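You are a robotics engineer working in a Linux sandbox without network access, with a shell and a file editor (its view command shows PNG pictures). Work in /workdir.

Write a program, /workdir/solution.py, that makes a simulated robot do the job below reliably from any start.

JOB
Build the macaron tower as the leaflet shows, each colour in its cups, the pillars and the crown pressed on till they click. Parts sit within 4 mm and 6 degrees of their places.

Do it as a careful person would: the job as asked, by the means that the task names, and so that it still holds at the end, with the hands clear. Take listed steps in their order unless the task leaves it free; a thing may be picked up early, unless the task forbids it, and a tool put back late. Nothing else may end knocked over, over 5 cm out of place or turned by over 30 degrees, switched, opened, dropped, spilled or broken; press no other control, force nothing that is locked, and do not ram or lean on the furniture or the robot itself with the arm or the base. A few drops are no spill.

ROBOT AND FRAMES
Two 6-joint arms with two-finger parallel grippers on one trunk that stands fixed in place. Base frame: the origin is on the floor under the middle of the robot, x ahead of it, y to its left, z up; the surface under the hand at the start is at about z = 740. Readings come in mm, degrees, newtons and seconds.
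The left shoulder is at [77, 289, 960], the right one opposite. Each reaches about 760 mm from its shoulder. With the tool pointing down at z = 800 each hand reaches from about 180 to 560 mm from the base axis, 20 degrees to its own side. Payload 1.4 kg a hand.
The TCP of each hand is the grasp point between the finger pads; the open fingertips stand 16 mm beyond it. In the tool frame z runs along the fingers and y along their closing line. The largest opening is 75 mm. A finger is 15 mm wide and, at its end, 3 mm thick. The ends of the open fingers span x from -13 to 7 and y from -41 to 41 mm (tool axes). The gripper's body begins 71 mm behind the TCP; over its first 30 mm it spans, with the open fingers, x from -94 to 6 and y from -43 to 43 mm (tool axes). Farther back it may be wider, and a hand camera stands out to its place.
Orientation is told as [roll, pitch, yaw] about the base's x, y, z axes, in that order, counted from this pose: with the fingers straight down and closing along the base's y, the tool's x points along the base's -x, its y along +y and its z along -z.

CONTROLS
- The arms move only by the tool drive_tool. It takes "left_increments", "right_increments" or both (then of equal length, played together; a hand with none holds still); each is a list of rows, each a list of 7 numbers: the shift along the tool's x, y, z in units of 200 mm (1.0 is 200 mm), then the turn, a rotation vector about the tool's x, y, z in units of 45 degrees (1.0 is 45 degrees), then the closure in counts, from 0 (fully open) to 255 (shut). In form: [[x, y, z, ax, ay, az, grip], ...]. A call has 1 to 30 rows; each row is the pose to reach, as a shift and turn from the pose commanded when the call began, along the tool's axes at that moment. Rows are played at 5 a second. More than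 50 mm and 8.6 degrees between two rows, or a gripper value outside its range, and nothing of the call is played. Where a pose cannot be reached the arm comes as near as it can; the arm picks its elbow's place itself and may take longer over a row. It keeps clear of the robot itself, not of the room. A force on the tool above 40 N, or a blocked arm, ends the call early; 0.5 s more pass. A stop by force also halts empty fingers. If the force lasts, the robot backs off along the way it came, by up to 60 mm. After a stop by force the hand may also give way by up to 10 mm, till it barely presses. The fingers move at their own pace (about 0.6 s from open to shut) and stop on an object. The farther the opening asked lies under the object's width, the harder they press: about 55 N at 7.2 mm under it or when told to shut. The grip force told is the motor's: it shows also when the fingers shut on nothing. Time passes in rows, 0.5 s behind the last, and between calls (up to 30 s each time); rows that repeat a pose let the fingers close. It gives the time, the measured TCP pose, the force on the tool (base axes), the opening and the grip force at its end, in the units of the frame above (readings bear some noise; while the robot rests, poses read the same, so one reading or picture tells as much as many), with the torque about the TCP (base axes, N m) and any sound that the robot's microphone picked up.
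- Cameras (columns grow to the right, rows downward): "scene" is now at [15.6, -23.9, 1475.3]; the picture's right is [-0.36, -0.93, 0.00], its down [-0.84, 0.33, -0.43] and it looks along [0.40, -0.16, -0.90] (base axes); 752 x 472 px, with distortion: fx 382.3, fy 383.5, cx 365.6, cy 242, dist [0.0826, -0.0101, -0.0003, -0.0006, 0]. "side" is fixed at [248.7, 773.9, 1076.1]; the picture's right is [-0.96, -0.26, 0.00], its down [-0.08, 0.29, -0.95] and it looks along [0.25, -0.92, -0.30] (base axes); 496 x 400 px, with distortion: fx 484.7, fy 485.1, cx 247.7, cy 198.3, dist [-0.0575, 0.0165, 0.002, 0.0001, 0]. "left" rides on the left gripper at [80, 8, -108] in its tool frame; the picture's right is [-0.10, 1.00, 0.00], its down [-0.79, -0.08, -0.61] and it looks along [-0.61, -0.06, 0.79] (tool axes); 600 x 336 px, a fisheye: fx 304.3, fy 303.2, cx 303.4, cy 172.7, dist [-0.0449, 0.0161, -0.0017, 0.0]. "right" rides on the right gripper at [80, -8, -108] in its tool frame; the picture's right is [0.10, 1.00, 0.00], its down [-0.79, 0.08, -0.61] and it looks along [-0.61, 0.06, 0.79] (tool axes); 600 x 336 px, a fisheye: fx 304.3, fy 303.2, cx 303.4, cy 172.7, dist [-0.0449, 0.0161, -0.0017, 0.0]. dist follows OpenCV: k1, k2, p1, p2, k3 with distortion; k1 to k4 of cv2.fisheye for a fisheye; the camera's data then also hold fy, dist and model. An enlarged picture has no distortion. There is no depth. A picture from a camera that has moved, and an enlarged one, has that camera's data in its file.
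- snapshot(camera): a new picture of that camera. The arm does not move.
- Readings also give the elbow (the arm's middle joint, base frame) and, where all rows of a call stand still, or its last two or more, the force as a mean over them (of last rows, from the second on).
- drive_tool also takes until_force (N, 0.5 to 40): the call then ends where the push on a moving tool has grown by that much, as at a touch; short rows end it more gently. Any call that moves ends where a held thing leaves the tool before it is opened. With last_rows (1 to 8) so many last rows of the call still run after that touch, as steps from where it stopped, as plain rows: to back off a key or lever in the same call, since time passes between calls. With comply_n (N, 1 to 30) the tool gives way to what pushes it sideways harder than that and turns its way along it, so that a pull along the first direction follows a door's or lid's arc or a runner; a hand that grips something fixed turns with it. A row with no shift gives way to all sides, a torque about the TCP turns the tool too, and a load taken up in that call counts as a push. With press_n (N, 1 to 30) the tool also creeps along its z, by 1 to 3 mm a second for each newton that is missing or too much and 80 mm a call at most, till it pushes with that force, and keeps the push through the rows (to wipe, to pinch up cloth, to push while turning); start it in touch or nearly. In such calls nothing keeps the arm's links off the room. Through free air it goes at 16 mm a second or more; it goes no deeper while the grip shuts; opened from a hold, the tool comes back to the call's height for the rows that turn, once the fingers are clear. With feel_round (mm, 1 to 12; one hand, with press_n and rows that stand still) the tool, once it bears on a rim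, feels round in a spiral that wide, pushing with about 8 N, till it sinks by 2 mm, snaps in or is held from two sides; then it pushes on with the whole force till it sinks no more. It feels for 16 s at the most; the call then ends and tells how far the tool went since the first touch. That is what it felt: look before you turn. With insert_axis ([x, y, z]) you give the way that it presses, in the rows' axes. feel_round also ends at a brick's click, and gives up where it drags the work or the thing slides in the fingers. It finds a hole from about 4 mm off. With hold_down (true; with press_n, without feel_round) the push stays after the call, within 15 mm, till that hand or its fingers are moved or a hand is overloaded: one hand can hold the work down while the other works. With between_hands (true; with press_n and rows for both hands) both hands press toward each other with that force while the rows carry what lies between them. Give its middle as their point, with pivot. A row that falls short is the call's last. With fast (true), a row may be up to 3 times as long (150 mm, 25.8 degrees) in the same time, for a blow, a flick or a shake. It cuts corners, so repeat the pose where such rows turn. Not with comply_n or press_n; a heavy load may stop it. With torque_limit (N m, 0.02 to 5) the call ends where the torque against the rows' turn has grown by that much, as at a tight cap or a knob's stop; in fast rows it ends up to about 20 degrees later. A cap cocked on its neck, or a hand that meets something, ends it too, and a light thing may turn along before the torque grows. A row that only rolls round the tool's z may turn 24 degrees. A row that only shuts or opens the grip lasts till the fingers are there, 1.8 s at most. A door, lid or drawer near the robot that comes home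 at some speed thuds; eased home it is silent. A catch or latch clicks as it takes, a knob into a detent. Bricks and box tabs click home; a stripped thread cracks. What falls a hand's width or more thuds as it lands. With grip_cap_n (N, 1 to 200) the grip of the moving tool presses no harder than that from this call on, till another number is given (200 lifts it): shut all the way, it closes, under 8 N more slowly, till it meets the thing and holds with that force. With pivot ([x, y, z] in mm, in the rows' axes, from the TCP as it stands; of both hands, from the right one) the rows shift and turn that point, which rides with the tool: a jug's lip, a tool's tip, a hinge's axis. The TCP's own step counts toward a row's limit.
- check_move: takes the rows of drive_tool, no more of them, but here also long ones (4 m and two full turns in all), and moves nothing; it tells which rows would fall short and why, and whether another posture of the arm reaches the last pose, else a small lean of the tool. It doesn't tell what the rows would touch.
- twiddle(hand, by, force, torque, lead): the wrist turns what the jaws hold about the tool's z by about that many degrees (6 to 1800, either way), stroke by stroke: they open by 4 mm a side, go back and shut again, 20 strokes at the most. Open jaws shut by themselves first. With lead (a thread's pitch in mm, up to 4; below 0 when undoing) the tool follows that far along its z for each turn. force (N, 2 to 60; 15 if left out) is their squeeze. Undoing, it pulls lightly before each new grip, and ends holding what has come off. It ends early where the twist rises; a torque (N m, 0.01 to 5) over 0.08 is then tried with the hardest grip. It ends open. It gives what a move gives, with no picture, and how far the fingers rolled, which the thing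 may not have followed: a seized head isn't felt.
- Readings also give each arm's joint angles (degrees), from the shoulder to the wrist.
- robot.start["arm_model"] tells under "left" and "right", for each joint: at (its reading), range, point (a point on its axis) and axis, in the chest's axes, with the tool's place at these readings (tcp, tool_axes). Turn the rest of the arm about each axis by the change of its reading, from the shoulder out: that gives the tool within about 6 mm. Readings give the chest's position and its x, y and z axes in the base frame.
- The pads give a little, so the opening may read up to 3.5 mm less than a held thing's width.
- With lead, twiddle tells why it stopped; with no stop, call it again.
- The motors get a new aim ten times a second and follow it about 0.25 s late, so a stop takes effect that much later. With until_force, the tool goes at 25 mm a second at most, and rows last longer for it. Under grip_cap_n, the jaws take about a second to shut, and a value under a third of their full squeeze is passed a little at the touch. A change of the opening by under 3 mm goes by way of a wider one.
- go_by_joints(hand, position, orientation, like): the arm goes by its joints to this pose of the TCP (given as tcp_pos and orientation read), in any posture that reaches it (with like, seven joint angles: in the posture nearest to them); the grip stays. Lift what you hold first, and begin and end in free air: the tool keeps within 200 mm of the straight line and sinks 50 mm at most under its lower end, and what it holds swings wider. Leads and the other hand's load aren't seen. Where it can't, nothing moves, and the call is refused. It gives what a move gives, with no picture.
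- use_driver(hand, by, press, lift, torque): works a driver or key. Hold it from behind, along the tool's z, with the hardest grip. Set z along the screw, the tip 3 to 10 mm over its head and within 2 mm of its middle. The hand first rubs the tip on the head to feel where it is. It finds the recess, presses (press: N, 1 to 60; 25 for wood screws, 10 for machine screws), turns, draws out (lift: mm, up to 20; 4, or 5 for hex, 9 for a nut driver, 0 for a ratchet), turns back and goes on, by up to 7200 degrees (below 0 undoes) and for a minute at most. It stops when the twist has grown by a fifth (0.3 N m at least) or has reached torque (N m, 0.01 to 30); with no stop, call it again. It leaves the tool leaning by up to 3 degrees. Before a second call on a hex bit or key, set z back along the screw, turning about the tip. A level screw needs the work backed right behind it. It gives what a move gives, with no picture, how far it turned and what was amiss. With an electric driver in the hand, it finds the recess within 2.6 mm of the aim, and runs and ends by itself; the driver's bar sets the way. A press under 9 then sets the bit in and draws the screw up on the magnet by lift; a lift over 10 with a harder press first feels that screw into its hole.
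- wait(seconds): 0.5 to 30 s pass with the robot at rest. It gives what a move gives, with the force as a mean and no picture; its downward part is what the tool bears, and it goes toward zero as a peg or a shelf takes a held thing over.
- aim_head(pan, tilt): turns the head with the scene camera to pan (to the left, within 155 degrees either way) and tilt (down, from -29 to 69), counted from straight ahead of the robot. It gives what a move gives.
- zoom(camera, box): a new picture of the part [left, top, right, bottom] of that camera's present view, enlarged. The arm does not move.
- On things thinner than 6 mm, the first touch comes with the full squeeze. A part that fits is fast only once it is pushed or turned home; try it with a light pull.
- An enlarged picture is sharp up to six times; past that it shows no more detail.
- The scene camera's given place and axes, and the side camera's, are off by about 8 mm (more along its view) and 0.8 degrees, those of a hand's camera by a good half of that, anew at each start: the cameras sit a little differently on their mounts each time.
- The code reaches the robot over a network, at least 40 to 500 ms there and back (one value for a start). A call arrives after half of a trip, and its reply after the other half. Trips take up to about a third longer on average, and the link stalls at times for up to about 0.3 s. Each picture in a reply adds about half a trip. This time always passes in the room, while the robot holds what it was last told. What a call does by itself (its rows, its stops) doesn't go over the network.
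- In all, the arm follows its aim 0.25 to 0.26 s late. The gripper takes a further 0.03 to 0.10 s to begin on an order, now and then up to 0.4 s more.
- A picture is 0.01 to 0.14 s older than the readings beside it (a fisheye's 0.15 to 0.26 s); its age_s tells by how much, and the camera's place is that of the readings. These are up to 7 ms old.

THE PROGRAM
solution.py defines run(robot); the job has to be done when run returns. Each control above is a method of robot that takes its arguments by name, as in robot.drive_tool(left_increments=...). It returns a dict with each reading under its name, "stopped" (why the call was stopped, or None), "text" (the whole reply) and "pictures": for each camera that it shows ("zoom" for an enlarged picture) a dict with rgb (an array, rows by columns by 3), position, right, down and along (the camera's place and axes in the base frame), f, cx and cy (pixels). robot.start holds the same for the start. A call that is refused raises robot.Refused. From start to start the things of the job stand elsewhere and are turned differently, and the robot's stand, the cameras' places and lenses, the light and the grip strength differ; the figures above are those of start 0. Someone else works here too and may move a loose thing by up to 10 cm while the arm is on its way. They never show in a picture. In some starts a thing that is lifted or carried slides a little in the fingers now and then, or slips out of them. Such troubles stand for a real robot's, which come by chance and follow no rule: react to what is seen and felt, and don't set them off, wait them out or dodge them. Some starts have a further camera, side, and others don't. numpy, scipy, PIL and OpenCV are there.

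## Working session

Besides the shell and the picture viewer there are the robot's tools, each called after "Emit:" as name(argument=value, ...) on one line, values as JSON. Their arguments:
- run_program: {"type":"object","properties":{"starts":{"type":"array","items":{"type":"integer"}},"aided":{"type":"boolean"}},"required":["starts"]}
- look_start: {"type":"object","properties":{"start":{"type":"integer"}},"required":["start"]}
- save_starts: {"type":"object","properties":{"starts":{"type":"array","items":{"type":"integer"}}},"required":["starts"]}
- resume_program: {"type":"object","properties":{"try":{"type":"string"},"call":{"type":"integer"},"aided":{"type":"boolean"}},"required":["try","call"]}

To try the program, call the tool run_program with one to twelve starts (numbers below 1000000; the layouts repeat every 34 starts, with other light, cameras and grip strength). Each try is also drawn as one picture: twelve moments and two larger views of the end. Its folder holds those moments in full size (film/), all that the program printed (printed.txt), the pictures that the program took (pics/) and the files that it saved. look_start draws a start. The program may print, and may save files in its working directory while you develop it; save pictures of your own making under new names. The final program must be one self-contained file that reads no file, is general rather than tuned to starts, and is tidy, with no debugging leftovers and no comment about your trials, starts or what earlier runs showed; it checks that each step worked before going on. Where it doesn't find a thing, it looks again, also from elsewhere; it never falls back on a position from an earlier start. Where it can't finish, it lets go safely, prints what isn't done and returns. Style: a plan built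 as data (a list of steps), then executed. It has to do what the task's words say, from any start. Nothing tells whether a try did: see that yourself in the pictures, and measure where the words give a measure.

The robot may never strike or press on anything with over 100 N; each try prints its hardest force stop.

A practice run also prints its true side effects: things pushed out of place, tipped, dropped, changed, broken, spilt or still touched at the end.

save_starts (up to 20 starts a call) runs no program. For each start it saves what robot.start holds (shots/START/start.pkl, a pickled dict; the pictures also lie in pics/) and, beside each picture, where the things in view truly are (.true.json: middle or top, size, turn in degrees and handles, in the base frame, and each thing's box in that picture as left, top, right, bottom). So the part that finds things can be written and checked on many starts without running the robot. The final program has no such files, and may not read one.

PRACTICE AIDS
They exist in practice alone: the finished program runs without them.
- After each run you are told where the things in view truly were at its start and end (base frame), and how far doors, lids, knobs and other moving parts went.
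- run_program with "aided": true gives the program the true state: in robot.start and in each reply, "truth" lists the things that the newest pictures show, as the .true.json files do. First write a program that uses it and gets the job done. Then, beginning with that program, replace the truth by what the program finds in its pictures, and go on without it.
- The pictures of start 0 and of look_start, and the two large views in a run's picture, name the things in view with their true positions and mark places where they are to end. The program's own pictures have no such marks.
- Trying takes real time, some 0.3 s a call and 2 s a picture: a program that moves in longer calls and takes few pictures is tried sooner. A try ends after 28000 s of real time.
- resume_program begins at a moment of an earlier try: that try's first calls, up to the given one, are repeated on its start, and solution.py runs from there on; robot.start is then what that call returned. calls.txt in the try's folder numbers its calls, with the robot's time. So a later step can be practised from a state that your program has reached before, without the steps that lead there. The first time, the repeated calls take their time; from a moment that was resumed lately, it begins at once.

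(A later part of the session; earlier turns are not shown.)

```bash
cd /workdir; cat src/80_build.py
```

```text
# ---------------------------------------------------------------------------------------------- building

ATTEMPTS = 12
CLOSE_BOX = [190, 20, 415, 245]
PIN_LENGTH = 14.0
DROP = 3.5
MOST_OFF = (2.0, 2.3, 2.6, 2.9, 3.2)     # how far off a macaron may sit, from attempt to attempt
PECKS = [np.zeros(3)] + [toward(angle) * radius for radius in (1.8, 3.4) for angle in range(0, 360, 60)]


def place_for(step, room):
    """Where a step's part belongs."""
    action, _, host_name, *cup = step
    host = room.one(host_name)
    if action == "fill":
        offset = toward(cup[0]) * host.shape.cup_circle + UP * host.shape.floor
    else:
        offset = UP * host.shape.seat
    return Pose(host.pose.at(offset), room.one("base").pose.R)


class Builder:
    def __init__(self, robot):
        self.room, readings = Room(), dict(robot.start)
        self.hands = right, left = [Hand(robot, name, readings, self.room) for name in ("right", "left")]
        right.other, left.other = left, right
        self.done, self.lost_at, self.rolls = {}, None, ROLLS

    # ---- seeing

    def look(self, hand):
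        view = hand.look()
        review(self.room, view)
        return view

    def views_of(self, hand, thing, first=None):
        """Pictures of a thing: from the given pose if that may show it, then from other sides."""
        if first and self.room.is_in_sight(first.at(hand.mount.p), thing.pose.p):
            if np.linalg.norm(hand.pose.p - first.p) > 6:
                hand.travel(first)
            yield self.look(hand)
        for distances, rolls in (((210, 250, 300), (0, 60, -60, 90, -90)), ((330, 400), (-70, 70, 0))):
            for pose, _ in viewpoints(hand, thing.pose.p, distances, rolls, (0, 15, -12, 30, 42), 15):
                hand.travel(pose)
                yield self.look(hand)
                break

    def lose(self, thing):
        self.room.things.remove(thing)
        self.lost_at = np.array([*thing.pose.p[:2], self.room.ground(thing.pose.p)])

    def locate(self, hand, thing, first):
        """Finds out just where a loose thing is."""
        for view in self.views_of(hand, thing, first):
            if flat_distance(thing.pose.p, self.room.deck.pose.p) < 100:
                sight_tower(self.room, view)
            for reach in (6, 16):
                fit = sight(self.room, view, thing, [reach, reach, 2, 1, 1, reach], reach)
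                if fit.good and filled(view, thing.name, fit.pose, self.room.around(fit.pose.p, [thing])) > 0.5:
                    thing.pose = upright(fit.pose)
                    return
        self.lose(thing)
        raise Trouble(f"the {thing.name} is not where it was")

    def sight_load(self, view):
        """Corrects how the load lies in the fingers."""
        hand, load = view.hand, view.hand.load
        if load.shape.colour != "white":
            view = hand.look(CLOSE_BOX)
        others = self.room.around(load.pose.p, [load])
        for spread, reach in (([1.5, 0.5, 1.5, 0.5, 2, 1], 3.0), ([6, 1, 6, 2, 8, 8], 10.0)):
            fit = fit_part(view, load.name, load.pose, spread, others, reach, view.tool.R)
            if fit.good:
                load.pose, hand.hold = fit.pose, view.tool.inverse() @ fit.pose
                return
        raise Trouble(f"the {load.name} does not show between the fingers")

    def find_tower(self, hand):
        """Looks for the tower from farther off, in case it has been shifted."""
        for roll in (0, 50, -50):
            view = look_at(hand, self.room.one("base").pose.p, rolls=(roll,))
            if view and (sight_tower(self.room, view) or seek_tower(self.room, view)):
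                return

    def search(self, names):
        """Looks for missing things: round the place where one was lost, then over the whole table. After a search
        in vain, the next one is made from other sides."""
        looks = [(hand, np.array([x, y, TABLE]), self.rolls) for hand in self.hands for x, y in SEARCH[hand.name]]
        if self.lost_at is not None:
            nearest = min(self.hands, key=lambda hand: flat_distance(SHOULDER[hand.name], self.lost_at))
            looks = [(nearest, self.lost_at, (roll,)) for roll in (0, 70, -70)] + looks
        views = []
        for hand, point, rolls in looks:
            if not any(missing(self.room)[name] for name in names):
                return
            hand.other.park()
            views = [*views[-2:], *filter(None, [look_at(hand, point, rolls=rolls)])]
            find_missing(self.room, views, ON_EDGE)
        self.rolls = np.roll(self.rolls, -1)

    # ---- handling

    def grasp(self, thing, way):
        hand, grip, expected = way.hand, GRIPS[thing.name], thing.pose
        hand.other.park()
        if abs(hand.opening - grip.width - PLAY) > 2:
            hand.set_opening(grip.width + PLAY)
        self.locate(hand, thing, raised(expected @ way.grasp, grip.rise))
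        if flat_distance(expected.p, thing.pose.p) > 12 or abs(wrap(expected.yaw - thing.pose.yaw)) > 8:
            raise Trouble(f"the {thing.name} has been moved")
        is_in_cup = thing.name in FLAVOURS and thing.pose.p[2] > TABLE + TRAY_RIM
        grasp = (thing.pose @ way.grasp).shifted(is_in_cup * CUP_HEIGHT / 2 * UP)
        hover = raised(grasp, grip.rise)
        if flat_distance(hand.pose.p, hover.p) > 15 or rows_between(hand.pose, hover) > 1:
            hand.travel(hover)
        hand.lower(grasp)
        hand.set_opening(0, grip_cap_n=grip.force)
        if not -5 < hand.opening - grip.width < 4:
            hand.snag(f"the fingers did not close on the {thing.name}")
        jolt = hand.pose.p - grasp.p
        hold = hand.pose.inverse() @ thing.pose.shifted(jolt - np.clip(jolt, -8, 8))
        hand.load, hand.hold, thing.host = thing, hold.shifted([0, -hold.at(UP * grip.low)[1], 0]), None

    def take(self, thing, way):
        self.grasp(thing, way)
        way.hand.rise(GRIPS[thing.name].rise)

    def let_go(self, hand):
        thing, grip = hand.load, GRIPS[hand.load.name]
        hand.set_opening(grip.width + PLAY)
        thing.pose, hand.load = upright(thing.pose), None
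        hand.rise(grip.rise)

    def put_down(self, hand, goal):
        hand.travel(goal.shifted(40 * UP) @ hand.hold.inverse())
        depth = 12
        with contextlib.suppress(Trouble):
            self.sight_load(self.look(hand))
            depth = 3
        tool = goal @ hand.hold.inverse()
        hand.glide(tool.shifted(12 * UP))
        hand.glide(tool.shifted(-depth * UP), 0.2, touching=True)
        if hand.pose.p[2] > tool.p[2] + 14:
            hand.snag(f"something is under the {hand.load.name}")
        self.let_go(hand)

    def drag(self, thing, way):
        hand, expected = way.hand, thing.pose
        hand.other.park()
        hand.set_opening(0, grip_cap_n=25)
        self.locate(hand, thing, (expected @ way.grasp).shifted(45 * UP))
        if flat_distance(expected.p, thing.pose.p) > 12:
            raise Trouble(f"the {thing.name} has been moved")
        touch, pull = thing.pose @ way.grasp, way.goal.p - expected.p
        hand.travel(touch.shifted(35 * UP))
        hand.glide(touch.shifted(12 * UP), 0.2)
        hand.settle(touch.shifted(12 * UP), 3.0)
        start = touch.shifted(-DRAG_PRESS * UP)
        hand.glide(start, 0.2, touching=True)
        hand.glide(start.shifted(pull), 0.12, start, touching=True)
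        thing.name = ON_EDGE.get(thing.name, thing.name)
        thing.pose = thing.pose.shifted((pull - DRAG_SLIP * unit(pull)) * [1, 1, 0])
        hand.rise(45)
        with contextlib.suppress(Trouble):
            self.locate(hand, thing, hand.pose)

    def line_up(self, step, way, height):
        """Brings the load above its place. Gives the tool's pose with the load in that place."""
        hand = way.hand
        hand.travel(way.goal.shifted(height * UP) @ hand.hold.inverse())
        view = self.look(hand)
        self.sight_load(view)
        if not sight_tower(self.room, view) and step[0] != "stack":
            hand.snags.append(hand.pose)
            self.find_tower(hand)
            raise Trouble("the tower does not show where it was")
        return Pose(place_for(step, self.room).p, way.goal.R) @ hand.hold.inverse()

    def fill(self, step, way):
        """A macaron is dropped the last bit into a tier, which gives way to it; elsewhere it is nestled in."""
        hand, goal = way.hand, self.line_up(step, way, 35)
        hand.lower(goal.shifted(DROP * UP), 1.2)
        if "tier" not in step[2]:
            middle = Pose((goal @ hand.hold).p)
            path = [hand.joints_near(Pose(middle.p - 6 * UP, about_z(angle)) @ middle.inverse() @ goal)
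                    for angle in (0, 4, 0, -4, 0)]
            hand.follow([hand.joints] + path, 0.25, touching=True)

    def thread(self, hand, goal, top):
        """Lowers the load over a pin whose tip it meets at a height above its goal, feeling about for the hole.
        Gives the goal at which it went over."""
        for peck in PECKS:
            above = goal.shifted(peck + (top + 4) * UP)
            hand.glide(above)
            hand.settle(above, 1.0)
            hand.glide(goal.shifted(peck + (top - 10) * UP), 0.1, touching=True)
            if hand.pose.p[2] < goal.p[2] + top - 6:
                return goal.shifted(peck)
        hand.snag(f"the {hand.load.name} does not go over its pin")

    def press(self, step, way):
        hand = way.hand
        hand.clicked = False
        goal = self.thread(hand, self.line_up(step, way, 55), PIN_LENGTH)
        hand.push(goal, (5, 10, 15, 21, 28), lambda: hand.clicked)

    def stack(self, step, way):
        hand = way.hand
        goal = self.thread(hand, self.line_up(step, way, 60), PIN_LENGTH + hand.load.shape.seat)
        hand.push(goal, (1, 7, 14), lambda: hand.pose.p[2] < goal.p[2] + 5)

    def untwist(self, most_twist):
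        """Turns the top plate back where it has been turned, by the macarons that sit in it."""
        for step, thing in reversed(self.done.items()):
            deck, twist = self.room.deck, self.room.twist
            if abs(twist) > most_twist and thing.host is deck and thing.name in FLAVOURS:
                way = Planner(self.hands, thing).direct(thing.pose)
                if way:
                    back = about_z(-np.clip(twist + np.sign(twist), -15, 15))
                    self.grasp(thing, way)
                    way.hand.glide(Pose(deck.pose.p, back) @ Pose(-deck.pose.p) @ way.hand.pose, 0.1, touching=True)
                    self.let_go(way.hand)
                    self.inspect(step, way.hand, thing, MOST_OFF[-1])

    def sight_in_cup(self, hand, thing, place):
        """Finds a macaron where it was let go, or in the middle of its cup. Tells whether it showed."""
        view, others = hand.look(CLOSE_BOX), self.room.around(place.p, [thing])
        fit = max((fit_part(view, thing.name, guess, [3, 3, 0.3, 0.5, 0.5, 0.1], others)
                   for guess in (Pose([*thing.pose.p[:2], place.p[2]]), place)), key=lambda fit: fit.share * fit.good)
        if fit.good:
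            thing.pose = upright(fit.pose)
        return fit.good

    def inspect(self, step, hand, thing, most_off):
        """Makes sure that a part sits in its place, and from then on counts it as part of the tower."""
        host, is_macaron = self.room.one(step[2]), step[0] == "fill"
        if not is_macaron:
            thing.pose, thing.host = place_for(step, self.room), host
        for view in self.views_of(hand, thing, hand.pose):
            if sight_tower(self.room, view):
                place = place_for(step, self.room)
                if not is_macaron and sight(self.room, view, thing, [3, 3, 3, 0.5, 0.5, 1], 4.0).good:
                    return
                if is_macaron and self.sight_in_cup(hand, thing, place):
                    if flat_distance(thing.pose.p, place.p) > most_off:
                        raise Trouble(f"the {thing.name} macaron sits askew")
                    thing.host = host
                    return
        self.lose(thing)
        raise Trouble(f"the {thing.name} is not to be seen in its place")

    # ---- the steps

    def move(self, thing, way):
        if way.dragged:
            self.drag(thing, way)
        else:
            self.take(thing, way)
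            self.put_down(way.hand, way.goal)

    def in_the_way(self, thing, method, goal, least_room):
        """The fewest neighbours without which a method of moving the thing would work."""
        neighbours = sorted((other for other in self.room.things if other is not thing and not other.built
                             and flat_distance(other.pose.p, thing.pose.p) < 190 + other.shape.radius),
                            key=lambda other: flat_distance(other.pose.p, thing.pose.p))
        if not method(Planner(self.hands, thing, least_room, neighbours), goal):
            return []
        for other in neighbours[::-1]:
            if method(Planner(self.hands, thing, least_room, set(neighbours) - {other}), goal):
                neighbours.remove(other)
        return neighbours

    def moves_for(self, thing, goal, least_room):
        """Moves that would help to bring a thing nearer, as (thing, method), the surest first."""
        obstacles = []
        for method in [Planner.topple] if thing.name in ON_EDGE else [Planner.carry, Planner.drag, Planner.reach_for]:
            yield thing, method
            for other in self.in_the_way(thing, method, goal, least_room):
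                obstacles.append(other)
                yield other, Planner.carry
        yield from itertools.product(obstacles, (Planner.drag, Planner.reach_for))

    def bring_nearer(self, thing, goal):
        for least_room in LEAST_ROOMS:
            for moved, method in self.moves_for(thing, goal, least_room):
                way = method(Planner(self.hands, moved, least_room), goal)
                if way:
                    return self.move(moved, way)
        raise Trouble(f"the {thing.name} is out of reach")

    def make_room(self):
        """Carries away whatever the growing tower would put out of reach."""
        future = Room()
        future.things.append(self.room.one("base"))
        for step in PLAN:
            goal = place_for(step, future)
            for thing in self.room.loose(step[1]) if step in self.to_do[1:] else []:
                if flat_distance(thing.pose.p, goal.p) < 200 + thing.shape.radius:
                    planner = Planner(self.hands, thing)
                    planner.others += future.things
                    hemmed_in = planner.sites(thing.pose)
                    way = not planner.way(hemmed_in, hemmed_in, EASY_SLANTS) and planner.carry(goal)
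                    if way:
                        self.move(thing, way)
            future.things.append(Thing(step[1], goal))

    def fetch(self, step):
        """Takes up a step's part, after bringing it nearer where needed. Gives the way to its place."""
        name = step[1]
        for _ in range(20):
            self.search([name])
            if missing(self.room)[name]:
                raise Trouble(f"the {name} is not to be seen")
            goal = place_for(step, self.room)
            fallen = [thing for thing in self.room.things if thing.name in ON_EDGE]
            things = sorted(self.room.loose(name), key=lambda thing: flat_distance(thing.pose.p, goal.p))
            for thing in [] if fallen else things:
                way = Planner(self.hands, thing).direct(goal)
                if way:
                    self.take(thing, way)
                    return way
            self.bring_nearer(min(fallen or things, key=lambda thing: thing.pose.p[0]), goal)
        raise Trouble(f"the {name} does not come within reach")

    def attempt(self, step, most_off):
        self.make_room()
        way = self.fetch(step)
        thing = way.hand.load
        getattr(self, step[0])(step, way)
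        self.let_go(way.hand)
        self.inspect(step, way.hand, thing, most_off)
        self.done[step] = thing
        self.untwist(2.5 if step[2] == self.room.deck.name and step[0] == "fill" else 4.5)

    def free_hands(self):
        """Leaves each hand open and empty, above the work."""
        for hand in self.hands:
            if hand.load and hand.opening < GRIPS[hand.load.name].width - 8:
                self.lose(hand.load)
                hand.load = None
            if not hand.load and hand.grip == 255:
                hand.set_opening(max(hand.opening + PLAY, 40))
            if hand.clearance()(hand.joints) < 15:
                hand.glide(raised(hand.pose, 45))
            if hand.load:
                self.put_down(hand, Planner(self.hands, hand.load).aside(hand))

    @property
    def to_do(self):
        return [step for step in PLAN if step not in self.done or not self.done[step].built]

    def carry_out(self):
        """Works through the plan. A step that does not come off is tried again."""
        tries, in_trouble = Counter(), False
        while self.to_do:
            step = self.to_do[0]
            tries[step] += 1
            try:
                if in_trouble:
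                    self.free_hands()
                self.attempt(step, MOST_OFF[min(tries[step], len(MOST_OFF)) - 1])
                in_trouble = False
            except Trouble:
                in_trouble = True
                if tries[step] >= ATTEMPTS:
                    raise

    def build(self):
        survey(self.room, *self.hands)
        self.search(list(missing(self.room)))
        base = self.room.one("base")
        base.pose = Pose(base.pose.p, about_z(-90 + wrap(base.pose.yaw + 90, 60)))
        self.carry_out()

    def withdraw(self):
        """Puts down whatever is held, and takes both hands away from the work."""
        for _ in range(3):
            with contextlib.suppress(Trouble):
                self.free_hands()
                for hand in self.hands:
                    hand.park()
                return
        print("The hands could not be taken back to their rest.")


def run(robot):
    builder = Builder(robot)
    try:
        builder.build()
        print("The tower is built.")
    except Trouble as trouble:
        print(f"Stopped, since {trouble}. Not done:", "; ".join(" ".join(map(str, step)) for step in builder.to_do))
    finally:
        builder.withdraw()
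```

```bash
cd /workdir; cat src/70_grasp.py; ls runs/042_start110/pics | tail -12; ls runs/042_start110/film
```

```text
# ---------------------------------------------------------------------------------------------- choosing grasps

@dataclass(frozen=True)
class Grip:
    width: float      # of the part, where the pads hold it
    low: float        # the fingertips' height above its underside
    depth: float      # where its axis crosses the fingers, along the tool's z
    rise: float       # how far above the grasp the hand stops to look
    force: float


GRIPS = {
    "large tier": Grip(30, 11.5, 11, 45, 60), "small tier": Grip(30, 11.5, 11, 45, 60),
    "long pillar": Grip(26, 30, 4, 80, 60), "short pillar": Grip(26, 15, 4, 78, 60),
    "crown": Grip(48, 29, 6, 45, 60),
    **{name: Grip(41, 8, 10.5, 45, 25) for name in (*FLAVOURS, *ON_EDGE)},
}
PLAY = 14.0       # how much wider than a part the fingers open
BEARINGS = np.arange(0, 360, 15)
FINGERTIP = np.array([(7, 0, 16), (-2.5, 0, 16), (-10.9, 0, 8)])
# A slant tells how far the hand leans and is rolled, and how far short of a part's middle the fingertips stay.
EASY_SLANTS = [(lean, 0, 0) for lean in (0, 10, 20, -10, 30, -20)]
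STEEP_SLANTS = EASY_SLANTS + [(38, 0, 0), (-28, 0, 0), (45, 0, 0), (-36, 0, 0), (-28, 0, -4)]
FAR_SLANTS = STEEP_SLANTS + [(49, 0, 4)]
UTMOST_SLANTS = FAR_SLANTS + [(51, 14, 5), (51, -14, 5), (55, 25, 5), (55, -25, 5)]
# How much room the fingertips need: as a rule, and where nothing else will do.
LEAST_ROOMS = (1.5, 0.3)
SURE_BEND = 36.0  # with a straighter elbow a grasp may miss
# Where the fingertips bear on a macaron to drag it: behind its middle, beyond it, and above its underside.
DRAG_SPOTS = ((27, 5, 17), (22, 3, 22), (17, 0, 24), (13.5, 0, 25))
# How the hand leans, is rolled and swings aside when its shut fingertips touch a far thing, or a near one.
FAR_TOUCHES = list(itertools.product((42, 50, 57, 62, 66, 70), (90, -90, 100, -100, 110, -110, 70, -70),
                                     (0, 9, -9, 15, -15)))
NEAR_TOUCHES = list(itertools.product((0, 15, -15, 30), (0, 45, -45, 90, -90), (0, 25, -25)))
DRAG_PRESS = 5.0  # how far under their touch the fingertips aim while they drag a thing
DRAG_SLIP = 12.0  # how much less than the fingertips the thing moves


def grasp_on(name, bearing, slant):
    """The tool's pose, in a part's own axes."""
    grip, axes, short = GRIPS[name], tool_axes(bearing, *slant[:2]), slant[2]
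    x, y, _ = grip.depth * axes[:, 2] + short * toward(bearing)
    return Pose([-x, -y, grip.low + short - (FINGERTIP @ axes[2]).min()], axes)


def strain(q):
    spare = np.minimum(q - JOINT_RANGE[:, 0], JOINT_RANGE[:, 1] - q).min()
    return max(10 - spare, 0) / 2 + max(45 - q[2], 0) / 5 + abs(q[4] - 90) / 15 + abs(q[5]) / 70


class Site:
    """Tells how awkward it is for a hand to take or leave a part at a pose, among the given things."""

    def __init__(self, hand, name, pose, things, least_room, least_bend=0.0, opening=None):
        self.hand, self.name, self.pose, self.known = hand, name, pose, {}
        self.least_room, self.least_bend = least_room, least_bend
        spheres = hand.tool_spheres(GRIPS[name].width + PLAY if opening is None else opening)
        self.gaps = hand.gaps(spheres, things, hand.other.joints_near(hand.other.rest))
        self.caution = np.clip(0.7 + np.hypot(spheres[:, 0], spheres[:, 2] - 16) / 60, 1, 3.2)

    def cost(self, grasp):
        tool, worst = self.pose @ grasp, 0.0
        snags = sum(rows_between(tool, snag) < 3.5 and flat_distance(tool.p, snag.p) < 40 for snag in self.hand.snags)
        for share in (0, 1, 0.4):
            q = self.hand.joints_for(raised(tool, share * GRIPS[self.name].rise), 4.0)
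            if q is None or q[2] < self.least_bend or snags > 2:
                return np.inf
            gaps = self.gaps(q)
            room = min((gaps[:len(self.caution)] / self.caution).min(), gaps[len(self.caution):].min() / 3.5, 7.0)
            if room < self.least_room:
                return np.inf
            worst = max(worst, 30 / room - 30 / 7 + strain(q))
        return worst + 15 * snags

    def costs(self, slant):
        """The cost from each bearing."""
        if slant not in self.known:
            self.known[slant] = np.array([self.cost(grasp_on(self.name, bearing, slant)) for bearing in BEARINGS])
        return self.known[slant]


@dataclass
class Way:
    """How a thing is moved: by which hand, with which grasp or touch, and to which pose."""
    cost: float
    hand: Hand
    grasp: Pose
    goal: Pose
    dragged: bool = False


def cheapest(ways):
    return min(filter(None, ways), key=lambda way: way.cost, default=None)


def way_between(start, end, slants):
    """The best way for a hand from one site to another. A tier has to arrive with its cups as they are wanted."""
    name, best = start.name, None
    period = 360 // len(SHAPES[name].cups) if SHAPES[name].colour == "white" else 15
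    mismatch = np.where((BEARINGS[:, None] - BEARINGS) % period, np.inf, 0)
    for slant in slants:
        effort = np.abs(slant) @ [1, 2, 3] / (6 if name in FLAVOURS else 3) + 2 * (start.hand.name == "left")
        if (best is None or effort < best.cost) and np.isfinite(start.costs(slant)).any():
            costs = effort + start.costs(slant)[:, None] + end.costs(slant) + mismatch
            take, put = np.unravel_index(costs.argmin(), costs.shape)
            if costs[take, put] < (best.cost if best else np.inf):
                goal = end.pose @ Pose([0, 0, 0], about_z(BEARINGS[put] - BEARINGS[take]))
                best = Way(costs[take, put], start.hand, grasp_on(name, BEARINGS[take], slant), goal)
    return best


def margins(room, points, others):
    """How far points on the table lie from the other things, the tray's rim, the leaflet and the table's edge."""
    x, y, _ = room.leaflet.local(points).T
    return np.min([np.hypot(*(points - other.pose.p).T[:2]) - other.shape.radius - 20 * other.built for other in others]
                  + [np.abs(room.outside_tray(points) + 6) - 6, -room.outside_table(points),
                     np.maximum(-x, np.abs(y) - LEAFLET_HALF_WIDTH)], axis=0)


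def free_spots(room, thing):
    """Level places with room for a thing, those that suit the right hand first."""
    spots = np.moveaxis(np.mgrid[215:640:28, -680:380:28, TABLE:TABLE + 1], 0, -1).reshape(-1, 3)
    margin = margins(room, spots, [other for other in room.things if other is not thing]) - thing.shape.radius
    cost = (0.25 * np.linalg.norm(spots - thing.pose.p, axis=1) + 2 * np.maximum(30 - margin, 0)
            + np.maximum(np.hypot(*(spots - SHOULDER["right"]).T[:2]) - 430, 0) + np.maximum(260 - spots[:, 0], 0))
    return [Pose([*spots[index, :2], room.ground(spots[index])]) for index in np.argsort(cost) if margin[index] > 14]


class Planner:
    """Finds ways to move one thing, as if some of the others were not there."""

    def __init__(self, hands, thing, least_room=LEAST_ROOMS[0], without=()):
        self.hands, self.room, self.thing, self.least_room = hands, hands[0].room, thing, least_room
        self.others = [other for other in self.room.things if other is not thing and other not in without]
        self.starts = self.sites(thing.pose, SURE_BEND)

    def sites(self, pose, least_bend=0.0):
        things = [Thing(self.thing.name, pose), *self.others]
        return [Site(hand, self.thing.name, pose, things, self.least_room, least_bend) for hand in self.hands]

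    def way(self, starts, ends, slants):
        return cheapest(way_between(start, end, slants) for start, end in zip(starts, ends))

    def direct(self, goal):
        return self.way(self.starts, self.sites(goal), EASY_SLANTS)

    def carry(self, goal, slants=None):
        """A way to a free spot from which the goal is easier."""
        slants = slants or (FAR_SLANTS if self.thing.name in FLAVOURS else STEEP_SLANTS)
        if not self.way(self.starts, self.starts, slants):
            return None
        ends, found, halfway = self.sites(goal), [], None
        for spot in free_spots(self.room, self.thing):
            if flat_distance(spot.p, self.thing.pose.p) > 60:
                way = self.way(self.starts, self.sites(Pose(spot.p, about_z(self.thing.pose.yaw))), slants)
                onward = way and self.way(self.sites(way.goal), ends, EASY_SLANTS)
                halfway = halfway or way
                if onward:
                    way.cost += onward.cost
                    found.append(way)
            if len(found) == 5:
                break
        return cheapest(found) or halfway

    def reach_for(self, goal):
        """Like carry, but at the very end of the arms' reach."""
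        self.starts = self.sites(self.thing.pose)
        return self.carry(goal, UTMOST_SLANTS if self.thing.name in FLAVOURS else STEEP_SLANTS)

    def pulls(self, shoulder):
        """The free ways along the table that bring a far thing nearer to a shoulder, as (direction, length), the
        best first."""
        place = self.thing.pose.p
        least = min(margins(self.room, place[None], self.others)[0] - 1, self.thing.shape.radius + 2)
        found = []
        for way in circle(48):
            path = place + np.arange(0, 170, 4)[:, None] * way
            path = path[np.cumprod(margins(self.room, path, self.others) > least) > 0]
            gain = flat_distance(place, shoulder) - np.maximum(np.hypot(*(path - shoulder).T[:2]), 660)
            if gain.max() > 3:
                found.append((np.max(gain / (30 + 4 * np.arange(len(path)))), way, 4 * gain.argmax()))
        return [(way, length) for _, way, length in sorted(found, key=lambda pull: -pull[0])]

    def drag(self, _):
        """A way to pull a far thing a little nearer with the shut fingertips, which bear on the rear of a macaron,
        or in a tier's foremost cup."""
        thing, place = self.thing, self.thing.pose.p
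        shoulder = SHOULDER["left" if self.room.leaflet.local(place)[1] > 0 else "right"]
        for way, length in self.pulls(shoulder) if thing.shape.colour != "gold" else []:
            if thing.name in FLAVOURS:
                spots = [place - behind * way + beyond * toward(heading(place - shoulder)) + UP * z
                         for behind, beyond, z in DRAG_SPOTS]
                stroke = min(length, 16)
            else:
                spots, stroke = [max(thing.pose.at(cup_places(thing.name)), key=way.dot)], min(length, 40)
            goal = thing.pose.shifted((stroke + DRAG_SLIP) * way)
            for spot in spots:
                found = self.stroke(spot, goal, FAR_TOUCHES)
                if found:
                    return found
        return None

    def topple(self, _):
        """A rising stroke that tips over a macaron on its edge, if possible toward the side with more room."""
        pose = self.thing.pose
        ways = np.outer([1, -1], pose.R[:, 1])
        for way in ways[np.argsort(-margins(self.room, pose.p + 25 * ways, self.others))]:
            spot, goal = pose.p - 30 * way + 17 * UP, pose.shifted(38 * way + 28 * UP)
            found = self.stroke(spot, goal, NEAR_TOUCHES + FAR_TOUCHES, [self.thing])
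            if found:
                return found
        return None

    def stroke(self, spot, goal, touches, beside=()):
        """The best way to set the shut fingertips on a spot, beside some things, and to move them to a goal."""
        ways = []
        for hand in self.hands:
            start = Site(hand, self.thing.name, self.thing.pose, [*self.others, *beside], self.least_room, opening=0)
            end = Site(hand, self.thing.name, goal, self.others, self.least_room, opening=0)
            for lean, roll, swing in touches:
                axes = tool_axes(heading(spot - SHOULDER[hand.name]) + swing, lean, roll)
                touch = self.thing.pose.inverse() @ Pose(spot + 2 * UP - axes @ FINGERTIP[:2].mean(0), axes)
                cost = abs(abs(roll) - 90) / 5 + max(start.cost(touch), end.cost(touch))
                ways.append(np.isfinite(cost) and Way(cost, hand, touch, goal, True))
        return cheapest(ways)

    def aside(self, hand):
        """A free spot at which the hand can leave the thing, as it holds it."""
        turns, options = [Pose([0, 0, 0], about_z(bearing)) for bearing in BEARINGS], []
        for spot in free_spots(self.room, self.thing):
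            site = self.sites(spot)[self.hands.index(hand)]
            costs = [site.cost(turned @ hand.hold.inverse()) for turned in turns]
            if np.isfinite(min(costs)):
                options.append((min(costs) + 0.3 * len(options), spot @ turns[np.argmin(costs)]))
            if len(options) == 12:
                break
        if not options:
            raise Trouble(f"there is no room to put the {self.thing.name} down")
        return min(options, key=lambda option: option[0])[1]


418_right.json
418_right.png
425_right.json
425_right.png
432_right.json
432_right.png
436_right.json
436_right.png
444_right.json
444_right.png
445_zoom.json
445_zoom.png
00_0s.png
01_30s.png
02_58s.png
03_119s.png
04_149s.png
05_186s.png
06_234s.png
07_295s.png
08_369s.png
09_513s.png
10_633s.png
11_761s.png
```

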